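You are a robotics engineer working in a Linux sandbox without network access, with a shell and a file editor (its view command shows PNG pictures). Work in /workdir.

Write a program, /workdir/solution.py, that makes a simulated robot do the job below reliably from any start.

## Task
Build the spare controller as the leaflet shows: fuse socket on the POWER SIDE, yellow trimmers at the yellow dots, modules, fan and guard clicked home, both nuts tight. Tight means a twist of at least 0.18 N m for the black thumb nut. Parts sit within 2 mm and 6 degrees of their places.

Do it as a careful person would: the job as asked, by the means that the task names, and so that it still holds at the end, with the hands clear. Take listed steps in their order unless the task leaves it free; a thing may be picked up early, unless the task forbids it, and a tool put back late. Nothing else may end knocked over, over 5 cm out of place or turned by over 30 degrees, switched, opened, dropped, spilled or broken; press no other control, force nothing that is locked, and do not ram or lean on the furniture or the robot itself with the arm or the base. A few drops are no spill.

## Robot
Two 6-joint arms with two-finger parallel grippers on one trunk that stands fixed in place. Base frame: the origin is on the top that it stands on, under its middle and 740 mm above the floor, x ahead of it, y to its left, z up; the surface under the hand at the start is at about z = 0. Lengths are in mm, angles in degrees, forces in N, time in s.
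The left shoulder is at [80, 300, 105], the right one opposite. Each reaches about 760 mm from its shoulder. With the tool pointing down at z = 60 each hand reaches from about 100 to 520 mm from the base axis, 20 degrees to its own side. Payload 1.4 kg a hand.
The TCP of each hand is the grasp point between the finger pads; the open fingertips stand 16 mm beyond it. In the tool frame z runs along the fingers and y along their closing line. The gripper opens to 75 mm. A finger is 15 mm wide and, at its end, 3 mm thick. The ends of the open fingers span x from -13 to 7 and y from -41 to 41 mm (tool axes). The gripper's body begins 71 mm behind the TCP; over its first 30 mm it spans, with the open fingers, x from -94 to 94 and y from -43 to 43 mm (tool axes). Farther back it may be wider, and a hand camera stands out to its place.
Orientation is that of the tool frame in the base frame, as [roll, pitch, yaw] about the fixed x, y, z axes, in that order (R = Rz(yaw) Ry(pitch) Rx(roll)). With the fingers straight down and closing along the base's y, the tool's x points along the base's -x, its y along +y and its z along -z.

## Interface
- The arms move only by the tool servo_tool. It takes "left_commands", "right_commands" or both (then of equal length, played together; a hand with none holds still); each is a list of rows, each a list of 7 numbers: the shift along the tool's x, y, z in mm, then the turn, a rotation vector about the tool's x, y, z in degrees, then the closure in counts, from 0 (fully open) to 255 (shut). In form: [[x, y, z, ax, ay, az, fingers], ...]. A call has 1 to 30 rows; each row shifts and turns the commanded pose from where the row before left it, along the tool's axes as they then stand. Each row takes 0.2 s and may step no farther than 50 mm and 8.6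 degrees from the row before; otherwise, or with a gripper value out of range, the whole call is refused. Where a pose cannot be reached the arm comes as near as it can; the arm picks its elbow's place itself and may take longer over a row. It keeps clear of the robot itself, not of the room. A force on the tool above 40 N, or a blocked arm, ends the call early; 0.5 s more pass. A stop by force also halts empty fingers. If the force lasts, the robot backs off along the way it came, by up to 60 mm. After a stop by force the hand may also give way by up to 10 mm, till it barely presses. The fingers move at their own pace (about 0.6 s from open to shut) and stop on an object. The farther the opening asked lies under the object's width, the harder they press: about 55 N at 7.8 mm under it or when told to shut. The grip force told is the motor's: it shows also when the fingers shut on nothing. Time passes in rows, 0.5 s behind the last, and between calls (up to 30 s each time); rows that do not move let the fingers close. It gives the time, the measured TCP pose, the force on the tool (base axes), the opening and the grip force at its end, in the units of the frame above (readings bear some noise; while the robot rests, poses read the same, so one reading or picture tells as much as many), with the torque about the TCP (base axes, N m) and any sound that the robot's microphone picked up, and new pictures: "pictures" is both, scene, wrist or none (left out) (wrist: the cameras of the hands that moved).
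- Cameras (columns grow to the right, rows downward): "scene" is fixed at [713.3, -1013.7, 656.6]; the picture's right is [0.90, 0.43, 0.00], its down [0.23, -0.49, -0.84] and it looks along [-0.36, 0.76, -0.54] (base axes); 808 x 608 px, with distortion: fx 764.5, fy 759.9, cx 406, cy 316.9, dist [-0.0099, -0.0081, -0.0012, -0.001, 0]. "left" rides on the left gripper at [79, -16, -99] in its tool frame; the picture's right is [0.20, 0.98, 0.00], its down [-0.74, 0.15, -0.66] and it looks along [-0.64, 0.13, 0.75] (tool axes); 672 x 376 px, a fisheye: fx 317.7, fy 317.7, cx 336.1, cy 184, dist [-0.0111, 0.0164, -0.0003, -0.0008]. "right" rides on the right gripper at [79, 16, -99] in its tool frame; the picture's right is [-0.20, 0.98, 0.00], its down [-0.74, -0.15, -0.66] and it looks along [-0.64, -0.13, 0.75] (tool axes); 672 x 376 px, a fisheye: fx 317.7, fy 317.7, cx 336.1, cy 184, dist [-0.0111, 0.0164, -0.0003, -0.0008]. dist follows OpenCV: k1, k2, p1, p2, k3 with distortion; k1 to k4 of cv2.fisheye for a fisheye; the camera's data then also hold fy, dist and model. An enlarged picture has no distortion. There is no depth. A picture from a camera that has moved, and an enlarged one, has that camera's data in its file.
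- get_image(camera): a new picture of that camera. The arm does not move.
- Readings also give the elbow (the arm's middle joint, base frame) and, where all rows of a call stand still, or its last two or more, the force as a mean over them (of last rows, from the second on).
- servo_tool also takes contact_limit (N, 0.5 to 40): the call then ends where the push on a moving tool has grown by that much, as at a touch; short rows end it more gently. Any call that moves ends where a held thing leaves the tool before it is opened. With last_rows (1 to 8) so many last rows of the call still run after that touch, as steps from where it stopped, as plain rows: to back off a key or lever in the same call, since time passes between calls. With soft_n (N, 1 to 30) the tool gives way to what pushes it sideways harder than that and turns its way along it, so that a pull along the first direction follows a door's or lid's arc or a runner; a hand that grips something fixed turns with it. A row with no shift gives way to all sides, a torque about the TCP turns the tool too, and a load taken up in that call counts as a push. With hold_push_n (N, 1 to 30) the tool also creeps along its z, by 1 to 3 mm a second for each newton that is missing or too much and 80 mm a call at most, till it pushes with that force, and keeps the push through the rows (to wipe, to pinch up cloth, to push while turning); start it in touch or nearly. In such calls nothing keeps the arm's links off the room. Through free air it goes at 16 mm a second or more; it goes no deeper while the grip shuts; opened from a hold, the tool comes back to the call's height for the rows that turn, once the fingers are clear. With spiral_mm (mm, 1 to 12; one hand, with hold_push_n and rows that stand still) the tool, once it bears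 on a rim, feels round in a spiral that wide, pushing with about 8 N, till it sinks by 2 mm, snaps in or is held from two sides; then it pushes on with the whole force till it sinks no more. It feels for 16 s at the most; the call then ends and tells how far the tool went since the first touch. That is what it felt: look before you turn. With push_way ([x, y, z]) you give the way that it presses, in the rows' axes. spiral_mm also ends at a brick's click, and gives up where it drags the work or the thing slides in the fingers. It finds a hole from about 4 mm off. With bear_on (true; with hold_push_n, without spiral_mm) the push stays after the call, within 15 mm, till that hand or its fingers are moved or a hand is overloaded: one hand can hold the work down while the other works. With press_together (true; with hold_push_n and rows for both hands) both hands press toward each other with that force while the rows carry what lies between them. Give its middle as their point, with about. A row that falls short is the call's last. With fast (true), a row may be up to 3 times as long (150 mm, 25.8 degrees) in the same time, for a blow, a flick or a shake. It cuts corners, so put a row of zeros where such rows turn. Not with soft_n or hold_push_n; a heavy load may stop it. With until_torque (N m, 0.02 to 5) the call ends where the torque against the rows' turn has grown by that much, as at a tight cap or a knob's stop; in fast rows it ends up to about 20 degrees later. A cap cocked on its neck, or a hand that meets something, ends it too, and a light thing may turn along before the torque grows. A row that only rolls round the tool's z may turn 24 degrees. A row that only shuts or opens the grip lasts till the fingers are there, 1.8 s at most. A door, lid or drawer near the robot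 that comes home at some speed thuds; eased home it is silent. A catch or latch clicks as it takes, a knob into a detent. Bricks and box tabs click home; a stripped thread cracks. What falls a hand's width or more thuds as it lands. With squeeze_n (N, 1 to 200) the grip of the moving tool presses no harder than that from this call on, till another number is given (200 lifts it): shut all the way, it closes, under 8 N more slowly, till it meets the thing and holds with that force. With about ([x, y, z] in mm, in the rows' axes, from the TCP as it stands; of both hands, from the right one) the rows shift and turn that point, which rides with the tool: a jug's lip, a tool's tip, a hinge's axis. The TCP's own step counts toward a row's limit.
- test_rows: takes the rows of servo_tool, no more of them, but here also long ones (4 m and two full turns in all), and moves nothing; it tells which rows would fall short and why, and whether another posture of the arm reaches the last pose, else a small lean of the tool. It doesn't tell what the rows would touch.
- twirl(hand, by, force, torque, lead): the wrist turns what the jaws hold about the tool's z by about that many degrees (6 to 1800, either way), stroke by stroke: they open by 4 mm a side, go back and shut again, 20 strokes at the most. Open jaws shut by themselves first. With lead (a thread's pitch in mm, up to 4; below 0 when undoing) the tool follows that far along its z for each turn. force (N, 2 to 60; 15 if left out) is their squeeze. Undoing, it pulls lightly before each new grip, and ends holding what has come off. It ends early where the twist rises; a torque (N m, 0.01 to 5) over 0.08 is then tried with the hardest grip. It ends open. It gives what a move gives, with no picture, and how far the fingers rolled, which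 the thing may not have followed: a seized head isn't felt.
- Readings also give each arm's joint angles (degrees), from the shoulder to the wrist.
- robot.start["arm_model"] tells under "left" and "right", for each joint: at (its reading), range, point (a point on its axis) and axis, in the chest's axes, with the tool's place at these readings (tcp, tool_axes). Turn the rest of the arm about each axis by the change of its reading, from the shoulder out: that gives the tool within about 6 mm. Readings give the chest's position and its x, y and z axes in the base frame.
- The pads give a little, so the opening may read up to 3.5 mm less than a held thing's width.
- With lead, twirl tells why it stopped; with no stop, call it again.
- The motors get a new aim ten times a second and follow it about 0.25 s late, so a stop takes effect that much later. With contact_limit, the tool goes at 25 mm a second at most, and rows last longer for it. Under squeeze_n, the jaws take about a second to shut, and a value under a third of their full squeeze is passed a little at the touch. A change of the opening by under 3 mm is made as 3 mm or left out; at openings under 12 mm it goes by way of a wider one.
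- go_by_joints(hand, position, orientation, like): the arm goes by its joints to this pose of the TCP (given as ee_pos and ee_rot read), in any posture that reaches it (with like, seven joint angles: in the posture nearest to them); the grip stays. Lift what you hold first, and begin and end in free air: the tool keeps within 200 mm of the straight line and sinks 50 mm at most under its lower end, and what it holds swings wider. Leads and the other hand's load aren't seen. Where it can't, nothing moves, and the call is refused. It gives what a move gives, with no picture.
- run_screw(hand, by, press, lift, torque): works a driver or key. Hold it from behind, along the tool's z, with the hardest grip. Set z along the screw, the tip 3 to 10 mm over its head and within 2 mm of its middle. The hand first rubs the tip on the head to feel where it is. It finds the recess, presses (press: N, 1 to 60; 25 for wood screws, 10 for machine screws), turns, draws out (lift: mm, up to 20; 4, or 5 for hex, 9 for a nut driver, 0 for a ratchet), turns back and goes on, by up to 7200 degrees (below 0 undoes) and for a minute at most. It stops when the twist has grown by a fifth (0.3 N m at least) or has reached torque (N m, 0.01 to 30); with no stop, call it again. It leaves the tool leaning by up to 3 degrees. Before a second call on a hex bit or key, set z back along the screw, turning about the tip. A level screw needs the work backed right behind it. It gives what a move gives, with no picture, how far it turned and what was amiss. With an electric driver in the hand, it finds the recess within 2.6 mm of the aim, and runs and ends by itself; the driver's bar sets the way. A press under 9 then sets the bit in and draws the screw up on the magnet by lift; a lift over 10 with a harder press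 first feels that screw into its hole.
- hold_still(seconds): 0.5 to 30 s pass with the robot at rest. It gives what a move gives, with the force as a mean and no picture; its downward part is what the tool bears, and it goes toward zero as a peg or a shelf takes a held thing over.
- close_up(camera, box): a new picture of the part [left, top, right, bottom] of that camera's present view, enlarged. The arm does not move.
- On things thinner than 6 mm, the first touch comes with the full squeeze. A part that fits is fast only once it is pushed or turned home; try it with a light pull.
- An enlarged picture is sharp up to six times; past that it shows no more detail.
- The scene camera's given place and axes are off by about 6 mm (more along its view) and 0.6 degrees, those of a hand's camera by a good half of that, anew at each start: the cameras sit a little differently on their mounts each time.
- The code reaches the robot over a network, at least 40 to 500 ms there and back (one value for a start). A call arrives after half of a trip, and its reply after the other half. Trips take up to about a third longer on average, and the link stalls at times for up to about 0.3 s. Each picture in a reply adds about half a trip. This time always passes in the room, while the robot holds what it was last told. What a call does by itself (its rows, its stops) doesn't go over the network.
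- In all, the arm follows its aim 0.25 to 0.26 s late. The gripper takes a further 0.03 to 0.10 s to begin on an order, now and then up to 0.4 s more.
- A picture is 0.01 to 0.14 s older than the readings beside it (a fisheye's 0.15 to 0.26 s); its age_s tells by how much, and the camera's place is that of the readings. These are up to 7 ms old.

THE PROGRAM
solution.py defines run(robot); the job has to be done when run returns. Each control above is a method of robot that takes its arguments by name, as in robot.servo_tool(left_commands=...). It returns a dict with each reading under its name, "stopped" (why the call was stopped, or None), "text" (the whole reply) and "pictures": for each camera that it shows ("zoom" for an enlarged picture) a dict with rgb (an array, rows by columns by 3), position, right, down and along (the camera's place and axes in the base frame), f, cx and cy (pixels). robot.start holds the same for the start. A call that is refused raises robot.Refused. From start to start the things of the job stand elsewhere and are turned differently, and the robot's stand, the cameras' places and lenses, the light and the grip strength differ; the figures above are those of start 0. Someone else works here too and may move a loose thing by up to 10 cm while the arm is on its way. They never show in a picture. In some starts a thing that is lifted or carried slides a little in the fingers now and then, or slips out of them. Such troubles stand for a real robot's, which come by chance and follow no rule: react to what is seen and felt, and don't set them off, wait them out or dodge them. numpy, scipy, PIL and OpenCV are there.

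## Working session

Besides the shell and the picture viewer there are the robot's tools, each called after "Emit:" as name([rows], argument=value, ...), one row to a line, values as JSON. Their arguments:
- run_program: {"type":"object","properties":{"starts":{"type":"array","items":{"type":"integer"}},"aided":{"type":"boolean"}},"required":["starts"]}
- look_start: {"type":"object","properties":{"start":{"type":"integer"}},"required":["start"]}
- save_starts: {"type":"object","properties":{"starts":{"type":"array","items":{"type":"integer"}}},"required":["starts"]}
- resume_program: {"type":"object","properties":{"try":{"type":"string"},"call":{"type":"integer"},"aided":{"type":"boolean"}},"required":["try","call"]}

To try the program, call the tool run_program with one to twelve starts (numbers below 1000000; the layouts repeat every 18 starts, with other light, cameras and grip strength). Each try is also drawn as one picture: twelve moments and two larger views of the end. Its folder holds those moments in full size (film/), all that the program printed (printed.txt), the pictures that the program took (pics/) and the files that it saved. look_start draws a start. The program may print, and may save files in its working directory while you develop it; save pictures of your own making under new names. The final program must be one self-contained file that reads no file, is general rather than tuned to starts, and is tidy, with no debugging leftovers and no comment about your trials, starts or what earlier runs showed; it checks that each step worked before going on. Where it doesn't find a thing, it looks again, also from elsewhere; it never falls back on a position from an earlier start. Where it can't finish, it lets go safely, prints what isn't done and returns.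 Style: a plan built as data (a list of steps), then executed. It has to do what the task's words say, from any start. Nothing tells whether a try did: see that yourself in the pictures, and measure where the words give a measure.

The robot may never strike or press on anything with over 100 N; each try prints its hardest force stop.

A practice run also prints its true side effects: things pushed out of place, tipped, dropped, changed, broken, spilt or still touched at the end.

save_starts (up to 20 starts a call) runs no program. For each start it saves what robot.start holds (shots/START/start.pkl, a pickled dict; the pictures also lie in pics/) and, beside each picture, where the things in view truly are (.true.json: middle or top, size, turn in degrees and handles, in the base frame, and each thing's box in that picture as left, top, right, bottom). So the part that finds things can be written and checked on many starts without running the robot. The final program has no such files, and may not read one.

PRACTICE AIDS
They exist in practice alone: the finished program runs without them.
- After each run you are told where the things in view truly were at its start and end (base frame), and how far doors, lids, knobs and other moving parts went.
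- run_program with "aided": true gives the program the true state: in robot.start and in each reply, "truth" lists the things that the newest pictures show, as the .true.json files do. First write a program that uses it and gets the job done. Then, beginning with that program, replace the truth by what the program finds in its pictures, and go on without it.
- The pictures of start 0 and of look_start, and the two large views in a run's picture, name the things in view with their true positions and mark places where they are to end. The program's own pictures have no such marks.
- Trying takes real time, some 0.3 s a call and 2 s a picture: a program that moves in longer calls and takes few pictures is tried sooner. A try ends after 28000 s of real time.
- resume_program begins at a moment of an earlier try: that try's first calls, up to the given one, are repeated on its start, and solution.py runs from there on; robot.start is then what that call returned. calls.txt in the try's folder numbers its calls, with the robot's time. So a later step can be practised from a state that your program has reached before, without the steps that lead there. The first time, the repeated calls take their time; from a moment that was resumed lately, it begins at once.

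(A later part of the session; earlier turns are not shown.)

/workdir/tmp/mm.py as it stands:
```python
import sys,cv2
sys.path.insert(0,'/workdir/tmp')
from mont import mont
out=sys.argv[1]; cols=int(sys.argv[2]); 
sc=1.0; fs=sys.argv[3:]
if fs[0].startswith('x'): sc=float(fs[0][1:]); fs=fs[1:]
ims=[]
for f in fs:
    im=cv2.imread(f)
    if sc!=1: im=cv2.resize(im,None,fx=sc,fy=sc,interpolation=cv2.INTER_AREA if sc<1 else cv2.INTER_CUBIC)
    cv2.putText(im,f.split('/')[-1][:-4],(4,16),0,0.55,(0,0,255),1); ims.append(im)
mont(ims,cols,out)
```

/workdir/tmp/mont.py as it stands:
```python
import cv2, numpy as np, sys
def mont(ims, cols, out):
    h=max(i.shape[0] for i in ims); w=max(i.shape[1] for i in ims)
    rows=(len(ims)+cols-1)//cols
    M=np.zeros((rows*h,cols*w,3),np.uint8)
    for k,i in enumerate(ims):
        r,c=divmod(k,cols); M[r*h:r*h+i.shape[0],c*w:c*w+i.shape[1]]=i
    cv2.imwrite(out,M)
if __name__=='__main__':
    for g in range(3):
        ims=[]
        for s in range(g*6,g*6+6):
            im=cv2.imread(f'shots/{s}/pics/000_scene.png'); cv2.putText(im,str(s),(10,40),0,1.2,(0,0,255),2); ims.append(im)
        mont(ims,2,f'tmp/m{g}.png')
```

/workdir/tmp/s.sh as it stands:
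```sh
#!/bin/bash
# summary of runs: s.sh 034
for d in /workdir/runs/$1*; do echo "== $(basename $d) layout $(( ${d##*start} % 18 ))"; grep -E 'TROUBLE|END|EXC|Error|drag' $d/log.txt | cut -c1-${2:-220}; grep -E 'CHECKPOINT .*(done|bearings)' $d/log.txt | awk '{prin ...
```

Emit:
run_program(starts=[8,12,4,18])

```text
start 8: the program ran to its end; ended at 1061 s after 526 calls; force stops 3, the hardest at 40 N; side effects: none; picture: runs/034_start8/film.png
truly, at the start (base frame, mm): circuit board middle [176.0, -143.0, 10.0], turned 172.0 degrees; blue hood middle [323.0, 38.0, 23.0], turned -42.0 degrees; motor driver middle [665.0, -216.0, 8.0], turned -120.0 degrees; motor driver middle [502.0, -249.0, 8.0], turned 70.0 degrees; motor driver middle [495.0, -444.0, 8.0], turned -164.0 degrees; motor driver middle [386.0, -138.0, 12.0], turned -54.0 degrees; motor driver middle [448.0, -104.0, 8.0], turned 122.0 degrees; red fuse middle [382.0, -368.0, 4.0], turned 6.0 degrees; terminal block middle [715.0, -301.0, 7.0], turned -134.0 degrees; radio module middle [742.0, -390.0, 8.0], turned 60.0 degrees; black fan middle [580.0, -218.0, 10.0], turned 136.0 degrees; white fan guard middle [739.0, -186.0, 5.0], turned -134.0 degrees; black thumb nut middle [407.0, -52.0, 8.0], turned 1.0 degrees; black thumb nut middle [495.0, -73.0, 8.0], turned 8.0 degrees; leaflet middle [577.0, 59.0, 133.0], turned -46.0 degrees; l-shaped letter middle [718.0, -562.0, 9.0], turned 125.0 degrees
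truly, at the end (base frame, mm): circuit board middle [384.0, -180.0, 20.0], turned -45.0 degrees; blue hood middle [323.0, 38.0, 23.0], turned -42.0 degrees; motor driver middle [422.0, -180.0, 24.0], turned -45.0 degrees; motor driver middle [385.0, -143.0, 24.0], turned -45.0 degrees; motor driver middle [440.0, -198.0, 24.0], turned -45.0 degrees; motor driver middle [403.0, -161.0, 24.0], turned -45.0 degrees; motor driver middle [367.0, -124.0, 24.0], turned -45.0 degrees; red fuse middle [382.0, -368.0, 4.0], turned 6.0 degrees; terminal block middle [715.0, -301.0, 7.0], turned -134.0 degrees; radio module middle [721.0, -397.0, 12.0], turned -139.0 degrees; black fan middle [580.0, -218.0, 10.0], turned 136.0 degrees; white fan guard middle [739.0, -186.0, 5.0], turned -134.0 degrees; black thumb nut middle [407.0, -52.0, 8.0], turned 1.0 degrees; black thumb nut middle [495.0, -73.0, 8.0], turned 8.0 degrees
board: the base is not where it was
radio: the radio is not where it was
radio: the right arm was stopped: stopped in row 5 (right hand): the force on the tool passed its limit at 40 N (the readings are from after the stop); the commanded pose is now the measured one
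radio: the right arm was stopped: stopped in row 7 (right hand): the force on the tool passed its limit at 40 N (the readings are from after the stop); the commanded pose is now the measured one
radio: the right arm was stopped: stopped in row 9 (right hand): the force on the tool passed its limit at 40 N (the readings are from after the stop); the commanded pose is now the measured one
radio: the fingers missed the radio
radio: the fingers missed the radio
radio: the radio cannot be taken hold of
Not done: radio, terminal block, fuse, hood, fan, guard, nut 1, nut 2

start 12: the program ran to its end; ended at 419 s after 249 calls; force stops 0; side effects: none; picture: runs/034_start12/film.png
truly, at the start (base frame, mm): circuit board middle [252.0, 606.0, 18.0], turned 7.0 degrees; blue hood middle [499.0, 682.0, 23.0], turned -29.0 degrees; motor driver middle [195.0, 345.0, 8.0], turned 52.0 degrees; motor driver middle [302.0, 310.0, 12.0], turned 105.0 degrees; motor driver middle [96.0, 64.0, 8.0], turned -122.0 degrees; motor driver middle [353.0, 446.0, 8.0], turned 108.0 degrees; motor driver middle [173.0, 418.0, 8.0], turned -108.0 degrees; red fuse middle [194.0, 82.0, 4.0], turned -74.0 degrees; terminal block middle [254.0, -35.0, 7.0], turned 125.0 degrees; radio module middle [143.0, 148.0, 8.0], turned -89.0 degrees; black fan middle [449.0, 199.0, 10.0], turned -21.0 degrees; white fan guard middle [431.0, 65.0, 5.0], turned -15.0 degrees; black thumb nut middle [452.0, 499.0, 8.0], turned -2.0 degrees; black thumb nut middle [409.0, 302.0, 8.0], turned 114.0 degrees; o-shaped letter middle [430.0, -235.0, 9.0], turned -70.0 degrees; e-shaped letter middle [345.0, -235.0, 9.0], turned -115.0 degrees
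truly, at the end (base frame, mm): circuit board middle [295.0, 350.0, 20.0], turned -90.0 degrees; blue hood middle [499.0, 682.0, 23.0], turned -29.0 degrees; motor driver middle [322.0, 376.0, 24.0], turned -90.0 degrees; motor driver middle [173.0, 493.0, 12.0], turned 166.0 degrees; motor driver middle [96.0, 64.0, 8.0], turned -122.0 degrees; motor driver middle [322.0, 402.0, 24.0], turned -90.0 degrees; motor driver middle [173.0, 418.0, 8.0], turned -108.0 degrees; red fuse middle [194.0, 82.0, 4.0], turned -74.0 degrees; terminal block middle [254.0, -35.0, 7.0], turned 125.0 degrees; black fan middle [449.0, 199.0, 10.0], turned -21.0 degrees; white fan guard middle [431.0, 65.0, 5.0], turned -15.0 degrees; black thumb nut middle [452.0, 499.0, 8.0], turned -2.0 degrees; black thumb nut middle [409.0, 302.0, 8.0], turned 114.0 degrees
driver 3: the left arm was stopped: out of reach
driver 3: go_by_joints was refused: it found no way there; nothing moved
driver 3: go_by_joints was refused: it found no way there; nothing moved
driver 3: go_by_joints was refused: it found no way there; nothing moved
driver 3: go_by_joints was refused: it found no way there; nothing moved
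driver 3: go_by_joints was refused: it found no way there; nothing moved
driver 3: go_by_joints was refused: it found no way there; nothing moved
Not done: driver 3, driver 4, driver 5, radio, terminal block, fuse, hood, fan, guard, nut 1, nut 2

start 4: the program ran to its end; ended at 428 s after 251 calls; force stops 0; side effects: none; picture: runs/034_start4/film.png
truly, at the start (base frame, mm): circuit board middle [188.0, 641.0, 17.0], turned -11.0 degrees; blue hood middle [478.0, 805.0, 23.0], turned -124.0 degrees; motor driver middle [468.0, 49.0, 8.0], turned 97.0 degrees; motor driver middle [395.0, 161.0, 8.0], turned 31.0 degrees; motor driver middle [459.0, 431.0, 8.0], turned 134.0 degrees; motor driver middle [451.0, 149.0, 8.0], turned -44.0 degrees; motor driver middle [266.0, 443.0, 14.0], turned -23.0 degrees; red fuse middle [177.0, 248.0, 4.0], turned 36.0 degrees; terminal block middle [406.0, 415.0, 7.0], turned 132.0 degrees; black fan middle [381.0, 252.0, 10.0], turned 121.0 degrees; white fan guard middle [489.0, 165.0, 5.0], turned -79.0 degrees; black thumb nut middle [342.0, 636.0, 8.0], turned 79.0 degrees; black thumb nut middle [448.0, 310.0, 8.0], turned -173.0 degrees; routed sign board middle [295.0, -400.0, 9.0], turned -90.0 degrees; o-shaped letter middle [430.0, -135.0, 9.0], turned -70.0 degrees; e-shaped letter middle [345.0, -135.0, 9.0], turned -115.0 degrees
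truly, at the end (base frame, mm): circuit board middle [294.0, 450.0, 20.0], turned -90.0 degrees; blue hood middle [478.0, 805.0, 23.0], turned -124.0 degrees; motor driver middle [468.0, 49.0, 8.0], turned 97.0 degrees; motor driver middle [395.0, 161.0, 8.0], turned 31.0 degrees; motor driver middle [321.0, 502.0, 24.0], turned -90.0 degrees; motor driver middle [451.0, 149.0, 8.0], turned -44.0 degrees; motor driver middle [169.0, 408.0, 11.0], turned -128.0 degrees; red fuse middle [177.0, 248.0, 4.0], turned 36.0 degrees; terminal block middle [406.0, 415.0, 7.0], turned 132.0 degrees; radio module middle [150.0, 176.0, 8.0], turned 127.0 degrees; black fan middle [381.0, 252.0, 10.0], turned 121.0 degrees; white fan guard middle [489.0, 165.0, 5.0], turned -79.0 degrees; black thumb nut middle [342.0, 636.0, 8.0], turned 79.0 degrees; black thumb nut middle [448.0, 310.0, 8.0], turned -173.0 degrees
getting bearings: the leaflet is not to be seen
driver 2: the left arm was stopped: out of reach
driver 2: the left arm was stopped: out of reach
driver 2: the left arm was stopped: out of reach
driver 2: the left arm was stopped: out of reach
driver 2: the left arm was stopped: out of reach
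driver 2: the left arm was stopped: out of reach
driver 2: the left arm was stopped: out of reach
Not done: driver 2, driver 3, driver 4, driver 5, radio, terminal block, fuse, hood, fan, guard, nut 1, nut 2

start 18: the program ran to its end; ended at 400 s after 195 calls; force stops 0; side effects: none; picture: runs/034_start18/film.png
truly, at the start (base frame, mm): circuit board middle [185.0, -197.0, 10.0], turned 51.0 degrees; blue hood middle [299.0, 84.0, 23.0], turned 129.0 degrees; motor driver middle [565.0, -261.0, 8.0], turned 27.0 degrees; motor driver middle [651.0, -318.0, 8.0], turned 49.0 degrees; motor driver middle [757.0, -340.0, 8.0], turned -166.0 degrees; motor driver middle [428.0, -218.0, 12.0], turned -117.0 degrees; motor driver middle [378.0, -226.0, 12.0], turned -53.0 degrees; red fuse middle [318.0, -395.0, 4.0], turned 168.0 degrees; terminal block middle [402.0, -76.0, 7.0], turned -18.0 degrees; radio module middle [385.0, -460.0, 8.0], turned 175.0 degrees; black fan middle [570.0, -146.0, 10.0], turned 113.0 degrees; white fan guard middle [644.0, -247.0, 5.0], turned 147.0 degrees; black thumb nut middle [465.0, -36.0, 8.0], turned -20.0 degrees; black thumb nut middle [393.0, -315.0, 8.0], turned 164.0 degrees; leaflet middle [611.0, 45.0, 133.0], turned -45.0 degrees; l-shaped letter middle [718.0, -562.0, 9.0], turned 125.0 degrees
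truly, at the end (base frame, mm): circuit board middle [185.0, -197.0, 10.0], turned 51.0 degrees; blue hood middle [299.0, 84.0, 23.0], turned 129.0 degrees; motor driver middle [565.0, -261.0, 8.0], turned 27.0 degrees; motor driver middle [651.0, -318.0, 8.0], turned 49.0 degrees; motor driver middle [757.0, -340.0, 8.0], turned -166.0 degrees; motor driver middle [496.0, -105.0, 8.0], turned 123.0 degrees; motor driver middle [383.0, -233.0, 12.0], turned -43.0 degrees; red fuse middle [318.0, -395.0, 4.0], turned 168.0 degrees; terminal block middle [402.0, -76.0, 7.0], turned -18.0 degrees; radio module middle [385.0, -460.0, 8.0], turned 175.0 degrees; black fan middle [570.0, -146.0, 10.0], turned 113.0 degrees; white fan guard middle [644.0, -247.0, 5.0], turned 147.0 degrees; black thumb nut middle [465.0, -36.0, 8.0], turned -20.0 degrees; black thumb nut middle [393.0, -315.0, 8.0], turned 164.0 degrees; leaflet middle [-192.0, 558.0, 133.0], turned -45.0 degrees; blue motor plate middle [-211.0, 298.0, 6.0], turned -49.0 degrees
board: the fingers missed the driver
board: the fingers missed the driver
board: the fingers missed the driver
board: the fingers missed the driver
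board: the fingers missed the driver
board: the driver is not where it was
board: the fingers missed the driver
Not done: board, driver 1, driver 2, driver 3, driver 4, driver 5, radio, terminal block, fuse, hood, fan, guard, nut 1, nut 2
```

```bash
cd /workdir; tmp/s.sh 034 260 | grep -v -E 'refused' | cut -c1-260; grep -B7 -m1 TROUBLE runs/034_start12/log.txt | cut -c1-330;  grep -B7 -m1 'TROUBLE driver' runs/034_start4/log.txt | cut -c1-330
```

```text
== 034_start12 layout 12
227 TROUBLE driver 3  the left arm was stopped: out of reach @ persist>fit>fetch>take>pick>reach_for>travel>go
242 END  maxrss 891 MB wall 387 cpu 102
32:bearings 85:board 155:driver1 223:driver2 
== 034_start18 layout 0
63 TROUBLE board  the fingers missed the driver @ persist>fit>clear_way>take>pick
80 TROUBLE board  the fingers missed the driver @ persist>fit>clear_way>take>pick
97 TROUBLE board  the fingers missed the driver @ persist>fit>clear_way>take>pick
131 TROUBLE board  the fingers missed the driver @ persist>fit>clear_way>take>pick
149 TROUBLE board  the fingers missed the driver @ persist>fit>clear_way>take>pick
163 TROUBLE board  the driver is not where it was @ persist>fit>clear_way>take>pick>reach_for>sight
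189 TROUBLE board  the fingers missed the driver @ persist>fit>clear_way>take>pick
195 END  maxrss 1037 MB wall 319 cpu 84
31:bearings 
== 034_start4 layout 4
14 TROUBLE getting bearings  the leaflet is not to be seen @ persist>get_bearings>spot_leaflet
170 TROUBLE driver 2  the left arm was stopped: out of reach @ persist>fit>fetch>take>pick>reach_for>travel>go
183 TROUBLE driver 2  the left arm was stopped: out of reach @ persist>fit>fetch>take>pick>go
191 TROUBLE driver 2  the left arm was stopped: out of reach @ persist>fit>fetch>take>pick>reach_for>travel>go
210 TROUBLE driver 2  the left arm was stopped: out of reach @ persist>fit>fetch>put_aside>set_down>travel>go
233 TROUBLE driver 2  the left arm was stopped: out of reach @ persist>fit>fetch>put_aside>set_down>travel>go
237 TROUBLE driver 2  the left arm was stopped: out of reach @ persist>recover>put_aside>set_down>travel>go
241 TROUBLE driver 2  the left arm was stopped: out of reach @ persist>recover>put_aside>set_down>travel>go
251 END  maxrss 1242 MB wall 382 cpu 106
42:bearings 91:board 141:driver1 
== 034_start8 layout 8
69 TROUBLE board  the base is not where it was @ persist>fit>offer>enter>look_again>sight
390 drag radio right  [ -67.    58.3    0.    42.3  729.9 -388.1    8. ]
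400 dragged  [-61.3  48.4 -24.9  -0.6  -2.1  -0.5 -67.   58.3   0.    4.6  -0.9   0.9]
411 drag radio right  [ -70.2   51.4    0.    45.6  734.  -389.6    8.5]
420 dragged  [-59.   40.7 -16.3  -0.7  -3.1  -1.1 -70.2  51.4   0.    3.7  -1.7   1.6]
434 TROUBLE radio  the radio is not where it was @ persist>fit>fetch>take>pick>reach_for>sight
449 TROUBLE radio  the right arm was stopped: stopped in row 5 (right hand): the force on the tool passed its limit at 40 N (the readings are from after the stop); the commanded pose is now the measured one @ persist>fit>fetch>take>pick>go
453 TROUBLE radio  the right arm was stopped: stopped in row 7 (right hand): the force on the tool passed its limit at 40 N (the readings are from after the stop); the commanded pose is now the measured one @ persist>recover>lift>go
458 TROUBLE radio  the right arm was stopped: stopped in row 9 (right hand): the force on the tool passed its limit at 40 N (the readings are from after the stop); the commanded pose is now the measured one @ persist>fit>fetch>find>survey>face>travel>go
478 TROUBLE radio  the fingers missed the radio @ persist>fit>fetch>take>pick
495 TROUBLE radio  the fingers missed the radio @ persist>fit>fetch>take>pick
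505 drag radio right  [ -69.8  -43.4    0.    48.6  738.2 -378.6   10.1]
515 dragged  [-56.9 -37.4 -19.9   0.2  -2.3   1.4 -69.8 -43.4   0.    3.5   0.6   2. ]
520 TROUBLE radio  the radio cannot be taken hold of @ persist>fit>fetch>take
526 END  maxrss 921 MB wall 885 cpu 225
31:bearings 107:board 170:driver1 234:driver2 282:driver3 334:driver4 387:driver5 
223 CHECKPOINT driver 2 done  [wall 365 cpu 94] t=388
224 lag  [-0.33 -0.36  0.6   0.23 -0.47 -0.7 ]
226 spot driver 0.84x0.93/1.00 [193.  416.2   8.    1. ]
226 spot driver 0.81x0.84/0.98 [193.7 490.9  12.1   1.1]
226 survey  [192.9 416.5   8. ]
226 route driver left  [  3.5   6.   14.2  49.1 193.  416.2   8. ]
227    >  servo_tool left hand out of reach, approached as far as the arm can: row 17 (row 17: the arm would meet the robot's body; short by 2.0 mm and 8.0 degrees)
227 TROUBLE driver 3  the left arm was stopped: out of reach @ persist>fit>fetch>take>pick>reach_for>travel>go
163 spot driver 0.84x0.82/1.00 [142.3 403.7   8.   -4.7]
163 survey  [109.5 458.8   8. ]
167 lag  [-0.49  0.17  0.32 -0.73  0.47 -0.65]
169 spot driver 0.83x0.91/1.00 [142.2 403.9   8.    1. ]
169 survey  [142.3 403.7   8. ]
169 route driver left  [  3.8   4.   22.    1.  142.2 403.9   8. ]
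170    >  servo_tool left hand out of reach, approached as far as the arm can: row 11 (row 11: the arm would meet the robot's body; short by 4.0 mm and 0.0 degrees)
170 TROUBLE driver 2  the left arm was stopped: out of reach @ persist>fit>fetch>take>pick>reach_for>travel>go
```

```bash
cd /workdir; sed -n 1,400p runs/034_start18/log.txt | grep -v -E ' lag ' | awk '$1>=28 && $1<=150' | cut -c1-170; ls runs/034_start18/v | grep jpg | head -40 | tr '\n' ' '
```

```text
28 calibrate 0.81x0.93/0.93 [ 0.19  0.34 -0.35 -0.07 -0.05  0.05]
28 trim  [ 0.22 -0.21  0.39  2.21  1.76 -0.58 -0.94]
28 spot hood 0.91x0.87/1.00 [289.6  78.6  22.2  -0. ]
28 spot tray 0.88x0.94/1.00 [ 547.  -360.8    6.1   -0.1]
28 spot board 0.88x0.68/0.99 [ 176.3 -202.    10.3    0. ]
28 spot rail 0.93x0.97/1.00 [227.8 -67.2   6.   -0. ]
28 spot rail 0.93x0.97/1.00 [164.2  -3.7   6.   -0. ]
28 spot fuse 0.84x0.96/1.00 [ 310.1 -399.3    3.6   -0.1]
28 spot terminal block 0.84x0.89/1.00 [392.8 -81.1   6.8  -0.1]
28 spot driver 0.78x0.82/1.00 [ 747.5 -345.2    8.2   -0.5]
28 spot driver 0.78x0.73/0.95 [ 555.7 -266.2    8.1   -0.4]
28 spot driver 0.61x0.78/1.00 [ 642.  -322.4    8.2   -0.6]
28 spot driver 0.72x0.76/0.72 [ 416.7 -225.7   14.    -0.1]
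28 spot radio 0.84x0.84/1.00 [ 376.9 -463.7    8.1   -0.5]
28 spot fan 0.92x0.86/1.00 [ 560.4 -150.8    9.6   -0. ]
28 spot guard 0.71x0.99/1.00 [ 634.7 -251.2    4.8   -0. ]
28 spot nut 0.70x0.79/1.00 [455.8 -41.4   7.5  -0.3]
28 spot nut 0.63x0.82/1.00 [ 384.4 -319.5    7.6   -0.1]
31 spot terminal block 0.95x0.90/1.00 [393.7 -81.1   6.5   0.8]
31 spot driver 0.94x0.71/0.91 [ 419.5 -223.8   11.    -1.6]
31 spot driver 0.91x0.72/0.72 [ 369.4 -231.5   11.    -2.3]
31 spot driver 0.69x0.79/0.92 [ 556.4 -269.1    8.    -2.7]
31 spot nut 0.77x0.80/1.00 [ 382.1 -320.1    7.4   -0.5]
31 survey  [ 376.4 -185.    33. ]
31 CHECKPOINT bearings  [wall 76 cpu 25] t=60
34 spot driver 0.94x0.90/1.00 [ 417.7 -222.9   11.    -0.9]
34 spot driver 0.75x0.88/1.00 [ 367.3 -230.5   11.     0.1]
34 survey  [ 419.5 -223.8   11. ]
34 route driver right  [   3.6    4.    22.     1.   417.7 -222.9   11. ]
37 sight driver 0.95x0.78/0.93 [ 0.43  1.19 -0.15  0.02  0.21  0.1 ]
41 at grip  [-1.16 -0.79 -0.13 -0.13  0.01 -0.02  1.1  -0.02]
43 shut  [21.  22.  -0.1 -0.5  0.5 -0.1  0.3 -0.1]
45 hold driver 0.94x0.80/0.94 [-0.9 -0.1 -0.9  0.6  0.   0.5 21. ]
45 set down  [ 493.4 -117.8    8.8    0.     1.4    2.6   -0.1]
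48 hold driver 0.92x0.87/0.95 [-0.5  0.2 -0.1 -0.3  0.1  0.  21. ]
49    >  servo_tool stopped in row 12 (right hand): the force on the tool changed by as much as was asked; the commanded pose now lies on the row's line, as far along as 
49 touch  [ 8.   -0.23 -1.93 -0.    0.15  0.04  0.27 -0.8  -0.6   0.4 ]
55 spot driver 0.81x0.83/0.99 [ 366.7 -231.    11.     0.1]
55 spot nut 0.77x0.84/0.90 [ 380.4 -319.2    7.4    2. ]
55 survey  [ 367.3 -230.5   11. ]
55 route driver right  [   4.6    8.    14.2   48.8  366.7 -231.    11. ]
58 sight driver 0.91x0.79/0.49 [-1.49  2.44  0.07 -0.82  1.32  0.37]
62 at grip  [-0.3 -0.1 -0.9  0.1  0.1  0.  48.  -0.7]
63 shut  [24.3 14.2  1.8 -0.  -1.2 -0.1  1.4 -2.3]
63 TROUBLE board  the fingers missed the driver @ persist>fit>clear_way>take>pick
70 spot driver 0.81x0.91/1.00 [ 366.2 -229.6   11.     0.7]
70 survey  [ 366.7 -231.    11. ]
70 route driver right  [   5.7    8.    22.    14.   366.2 -229.6   11. ]
73 sight driver 0.92x0.69/0.98 [ 3.48 -0.31 -0.63 -0.64 -0.35 -0.23]
78 at grip  [-0.45  0.73 -0.94 -0.08 -0.13  0.11 14.46 -0.25]
80 shut  [25.9 22.   2.2  3.1  0.8  0.3 -0.2  3.6]
80 TROUBLE board  the fingers missed the driver @ persist>fit>clear_way>take>pick
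87 spot driver 0.83x0.83/0.96 [ 369.1 -234.1   11.    -0.8]
87 spot nut 0.76x0.85/0.90 [ 381.1 -319.6    7.4    1.7]
87 survey  [ 366.2 -229.6   11. ]
87 route driver right  [   4.8    6.    14.2    3.8  369.1 -234.1   11. ]
90 sight driver 0.91x0.78/0.96 [ 0.52  0.29 -0.87  0.19 -0.46  0.46]
95 at grip  [ 0.2  -0.7  -1.45 -0.14  0.04 -0.37  3.94  0.07]
97 shut  [17.8  14.2   1.91  0.8   0.08 -0.01  0.1  -1.38]
97 TROUBLE board  the fingers missed the driver @ persist>fit>clear_way>take>pick
104 spot driver 0.82x0.88/1.00 [ 368.2 -231.9   11.     1.2]
104 spot nut 0.56x0.86/0.87 [ 380.6 -321.7    7.4   -1.4]
104 survey  [ 369.1 -234.1   11. ]
104 route driver left  [   5.6    6.    22.    44.   368.2 -231.9   11. ]
111 mount 0.84x0.98/0.14 [ 1.84 -0.54 -1.91 -0.2  -0.15  0.15]
112 calibrate 0.82x0.94/0.84 [-14.44  -3.36  -0.97  -0.46   2.96   1.86]
112 trim  [-0.39  0.25  0.26  0.23  1.89 -2.5   0.19]
115 calibrate 0.80x0.98/0.91 [-2.04  0.19 -2.87 -0.67 -0.05  0.11]
115 trim  [-0.42  0.11  0.94 -0.59  2.13 -2.63  0.39]
118 calibrate 0.86x0.96/0.94 [ 1.64  0.36  4.58  0.13 -0.56 -0.15]
118 trim  [-0.31  0.47  0.12 -0.24  2.36 -2.18  0.59]
121 calibrate 0.83x0.96/0.89 [ 0.47  0.61  0.62 -0.01 -0.11  0.13]
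121 trim  [-0.32  0.44  0.12 -0.23  2.31 -2.2   0.77]
124 sight driver 0.91x0.55/0.96 [ 3.93 -1.79  1.79 -0.42 -0.2   0.08]
129 at grip  [ 0.4 -0.5 -2.2  0.3 -0.1  0.  44.6 -0.7]
131 shut  [24.3 22.   1.   0.5  0.3  0.  -0.1 -0. ]
131 TROUBLE board  the fingers missed the driver @ persist>fit>clear_way>take>pick
142 spot driver 0.83x0.86/0.98 [ 371.2 -241.    11.     0.1]
142 survey  [ 369.8 -237.1   11. ]
142 route driver right  [   4.8    6.    14.2    3.8  371.2 -241.    11. ]
145 sight driver 0.92x0.78/0.96 [ 1.61  0.06 -0.77  0.35 -0.5   0.54]
148 at grip  [-0.28 -0.29 -0.18 -0.22 -0.14 -0.03  4.14  0.07]
149 shut  [17.8  14.2   1.11  0.17 -0.19  0.26 -0.11 -1.57]
149 TROUBLE board  the fingers missed the driver @ persist>fit>clear_way>take>pick
0018_mount.jpg 0019_calibrate.jpg 0022_calibrate.jpg 0025_calibrate.jpg 0028_calibrate.jpg 0031_survey.jpg 0034_survey.jpg 0037_sight_driver.jpg 0045_hold_driver.jpg 0048_hold_driver.jpg 0055_survey.jpg 0058_sight_driver.jpg 0070_survey.jpg 0073_sight_driver.jpg 0087_survey.jpg 0090_sight_driver.jpg 0104_survey.jpg 0111_mount.jpg 0112_calibrate.jpg 0115_calibrate.jpg 0118_calibrate.jpg 0121_calibrate.jpg 0124_sight_driver.jpg 0142_survey.jpg 0145_sight_driver.jpg 0156_survey.jpg 0163_sight_driver.jpg 0174_survey.jpg 0177_survey.jpg 0180_survey.jpg 0183_sight_driver.jpg 
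```

```bash
cd /workdir; V=runs/034_start18/v; python3 tmp/mm.py tmp/a.png 3 x0.7 $V/0031_survey.jpg $V/0055_survey.jpg $V/0058_sight_driver.jpg $V/0073_sight_driver.jpg $V/0090_sight_driver.jpg $V/0145_sight_driver.jpg
```

```text
(no output)
```

View /workdir/tmp/a.png

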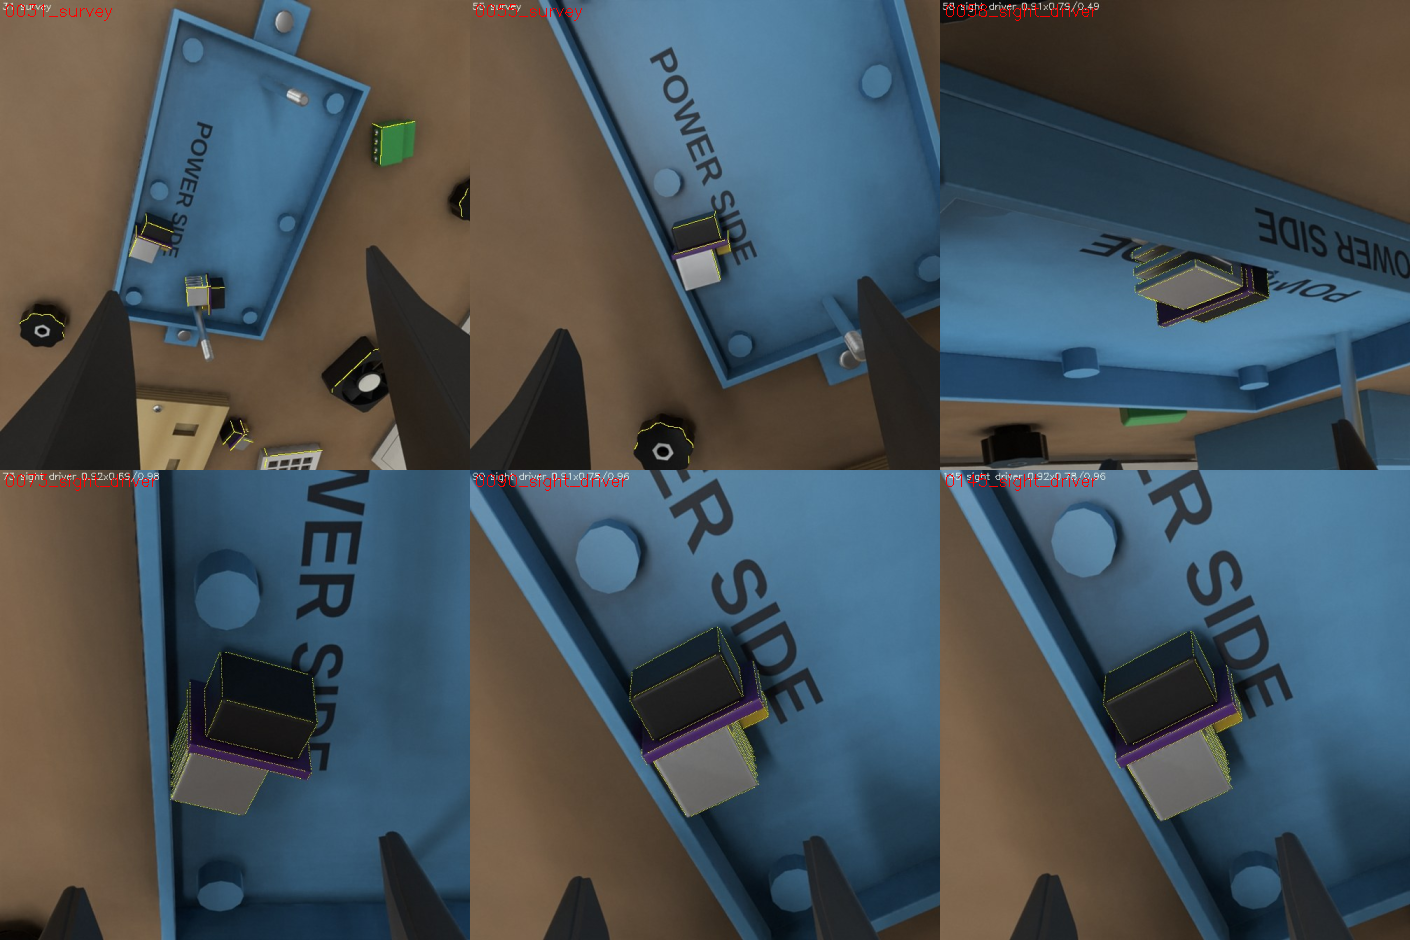

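```bash
cd /workdir; grep -v -E ' lag |  >' runs/034_start8/log.txt | awk '$1>=387 && $1<=520' | cut -c1-150; V=runs/034_start8/v; python3 tmp/mm.py tmp/a.png 3 x0.7 $V/0390_survey.jpg $V/0393_sight_radio.jpg $V/0411_survey.jpg $V/0414_sight_radio.jpg $V/0434_sight_radio.jpg $V/044*_sight_radio.jpg
```

```text
387 CHECKPOINT driver 5 offered  [wall 694 cpu 164] t=775
387 CHECKPOINT driver 5 done  [wall 694 cpu 164] t=775
390 spot radio 0.91x0.80/1.00 [ 729.9 -388.1    8.     0.4]
390 survey  [ 726.  -387.3    8.2]
390 drag radio right  [ -67.    58.3    0.    42.3  729.9 -388.1    8. ]
393 sight radio 0.92x0.81/1.00 [ 6.17 -2.49  1.6  -0.71 -1.13 -0.02]
399 touch  [ 8.    1.75 -0.33  7.39 -0.17 -0.29 -0.04 -1.5   1.    0.3 ]
400 dragged  [-61.3  48.4 -24.9  -0.6  -2.1  -0.5 -67.   58.3   0.    4.6  -0.9   0.9]
405 spot terminal block 0.80x0.94/1.00 [ 701.4 -300.     7.1   -1. ]
405 spot radio 0.82x0.78/0.70 [ 727.1 -389.1    9.1   -3.2]
405 survey  [ 668.6 -339.7    8. ]
408 spot terminal block 0.90x0.94/1.00 [ 702.7 -300.1    6.5   -0.4]
408 spot radio 0.95x0.85/1.00 [ 728.2 -388.     8.4   -1.4]
408 survey  [ 668.6 -339.7    8. ]
411 spot radio 0.79x0.86/1.00 [ 734.  -389.6    8.5   -1.2]
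411 survey  [ 728.2 -388.     8.4]
411 drag radio right  [ -70.2   51.4    0.    45.6  734.  -389.6    8.5]
414 sight radio 0.89x0.76/0.97 [-6.34  2.22 -0.27 -1.87 -0.44 -0.96]
419 touch  [ 8.    0.66  0.42 -2.31 -0.26 -0.75 -0.04 -1.1  -0.8   1.4 ]
420 dragged  [-59.   40.7 -16.3  -0.7  -3.1  -1.1 -70.2  51.4   0.    3.7  -1.7   1.6]
425 spot terminal block 0.79x0.94/1.00 [ 699.8 -298.9    6.9   -0.7]
425 spot radio 0.86x0.76/1.00 [ 713.3 -379.7   10.1   -0.8]
425 survey  [ 674.9 -348.9    8.5]
428 spot terminal block 0.94x0.93/1.00 [ 701.2 -298.3    6.5   -1.3]
428 spot radio 0.93x0.77/1.00 [ 714.2 -379.1   10.1   -0.6]
428 survey  [ 674.9 -348.9    8.5]
431 spot terminal block 0.77x0.96/1.00 [ 700.4 -298.3    6.5   -0.7]
431 spot radio 0.84x0.75/1.00 [ 713.3 -379.    10.1    0.1]
431 survey  [ 714.2 -379.1   10.1]
431 route radio right  [   2.4    4.    18.    48.2  713.3 -379.    10.1]
434 sight radio 0.03x0.07/1.00 [-0.59 -0.14  0.84 -0.17  0.09  0.13]
434 TROUBLE radio  the radio is not where it was @ persist>fit>fetch>take>pick>reach_for>sight
441 spot terminal block 0.94x0.96/1.00 [ 703.3 -300.     7.4   -0.1]
441 spot radio 0.91x0.77/1.00 [ 716.3 -380.5   10.2    1.4]
441 survey  [ 713.3 -379.    10.1]
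441 route radio right  [   2.6    4.    25.    49.1  716.3 -380.5   10.2]
444 sight radio 0.95x0.88/1.00 [ 7.44 -0.07  3.4   0.93  0.55  0.07]
449 TROUBLE radio  the right arm was stopped: stopped in row 5 (right hand): the force on the tool passed its limit at 40 N (the readings are from aft
453 TROUBLE radio  the right arm was stopped: stopped in row 7 (right hand): the force on the tool passed its limit at 40 N (the readings are from aft
458 TROUBLE radio  the right arm was stopped: stopped in row 9 (right hand): the force on the tool passed its limit at 40 N (the readings are from aft
465 spot terminal block 0.99x0.97/1.00 [ 701.7 -299.9    6.8   -1.4]
465 spot radio 0.70x0.85/1.00 [ 714.8 -380.9   10.1   -0.9]
465 survey  [ 716.3 -380.5   10.2]
465 route radio right  [   3.7    4.    25.    48.2  714.8 -380.9   10.1]
468 sight radio 0.91x0.86/1.00 [13.36 -1.36  5.2  -0.12  0.   -0.12]
468 route radio right  [   4.     4.    18.    51.2  728.2 -382.2   10.1]
471 sight radio 0.95x0.82/1.00 [ 0.33  1.63  4.97  0.05 -0.08  0.15]
476 at grip  [-0.2 -0.5  1.  -0.  -0.   0.  51.2 -0.8]
478 shut  [ 0.   18.   -1.59  0.88 -2.77  0.25  0.74  0.05]
478 TROUBLE radio  the fingers missed the radio @ persist>fit>fetch>take>pick
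485 spot radio 0.86x0.82/1.00 [ 711.9 -378.    10.3    0.4]
485 survey  [ 728.2 -382.2   10.1]
485 route radio right  [   3.9    4.    18.    49.8  711.9 -378.    10.3]
488 sight radio 0.97x0.86/1.00 [ -2.31   0.58 -13.76   1.01   3.16  -0.14]
493 at grip  [-0.5  0.4 -3.5  0.   0.4  0.2 47.  -0.7]
495 shut  [ 0.   18.   -0.17  0.11 -4.4   0.05  0.29  0.01]
495 TROUBLE radio  the fingers missed the radio @ persist>fit>fetch>take>pick
502 spot terminal block 0.94x0.97/1.00 [ 701.3 -300.3    6.5    1.5]
502 spot radio 0.77x0.85/1.00 [ 726.1 -378.8   10.1   -0.4]
502 survey  [ 711.9 -378.    10.3]
502 route radio right  [   4.3    6.    18.    51.2  726.1 -378.8   10.1]
505 sight radio 0.94x0.85/1.00 [12.08  0.1   5.15 -0.   -0.03  0.11]
505 drag radio right  [ -69.8  -43.4    0.    48.6  738.2 -378.6   10.1]
508 sight radio 0.75x0.74/1.00 [-11.28   1.64   1.56   0.46  -0.31   0.24]
514 touch  [ 8.    1.99  0.25 -2.31 -0.08 -0.77  0.01  0.2   0.1   0.4 ]
515 dragged  [-56.9 -37.4 -19.9   0.2  -2.3   1.4 -69.8 -43.4   0.    3.5   0.6   2. ]
520 spot radio 0.86x0.69/1.00 [ 709.8 -395.1   12.1    1.8]
520 survey  [ 681.3 -416.    10.1]
520 TROUBLE radio  the radio cannot be taken hold of @ persist>fit>fetch>take
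```

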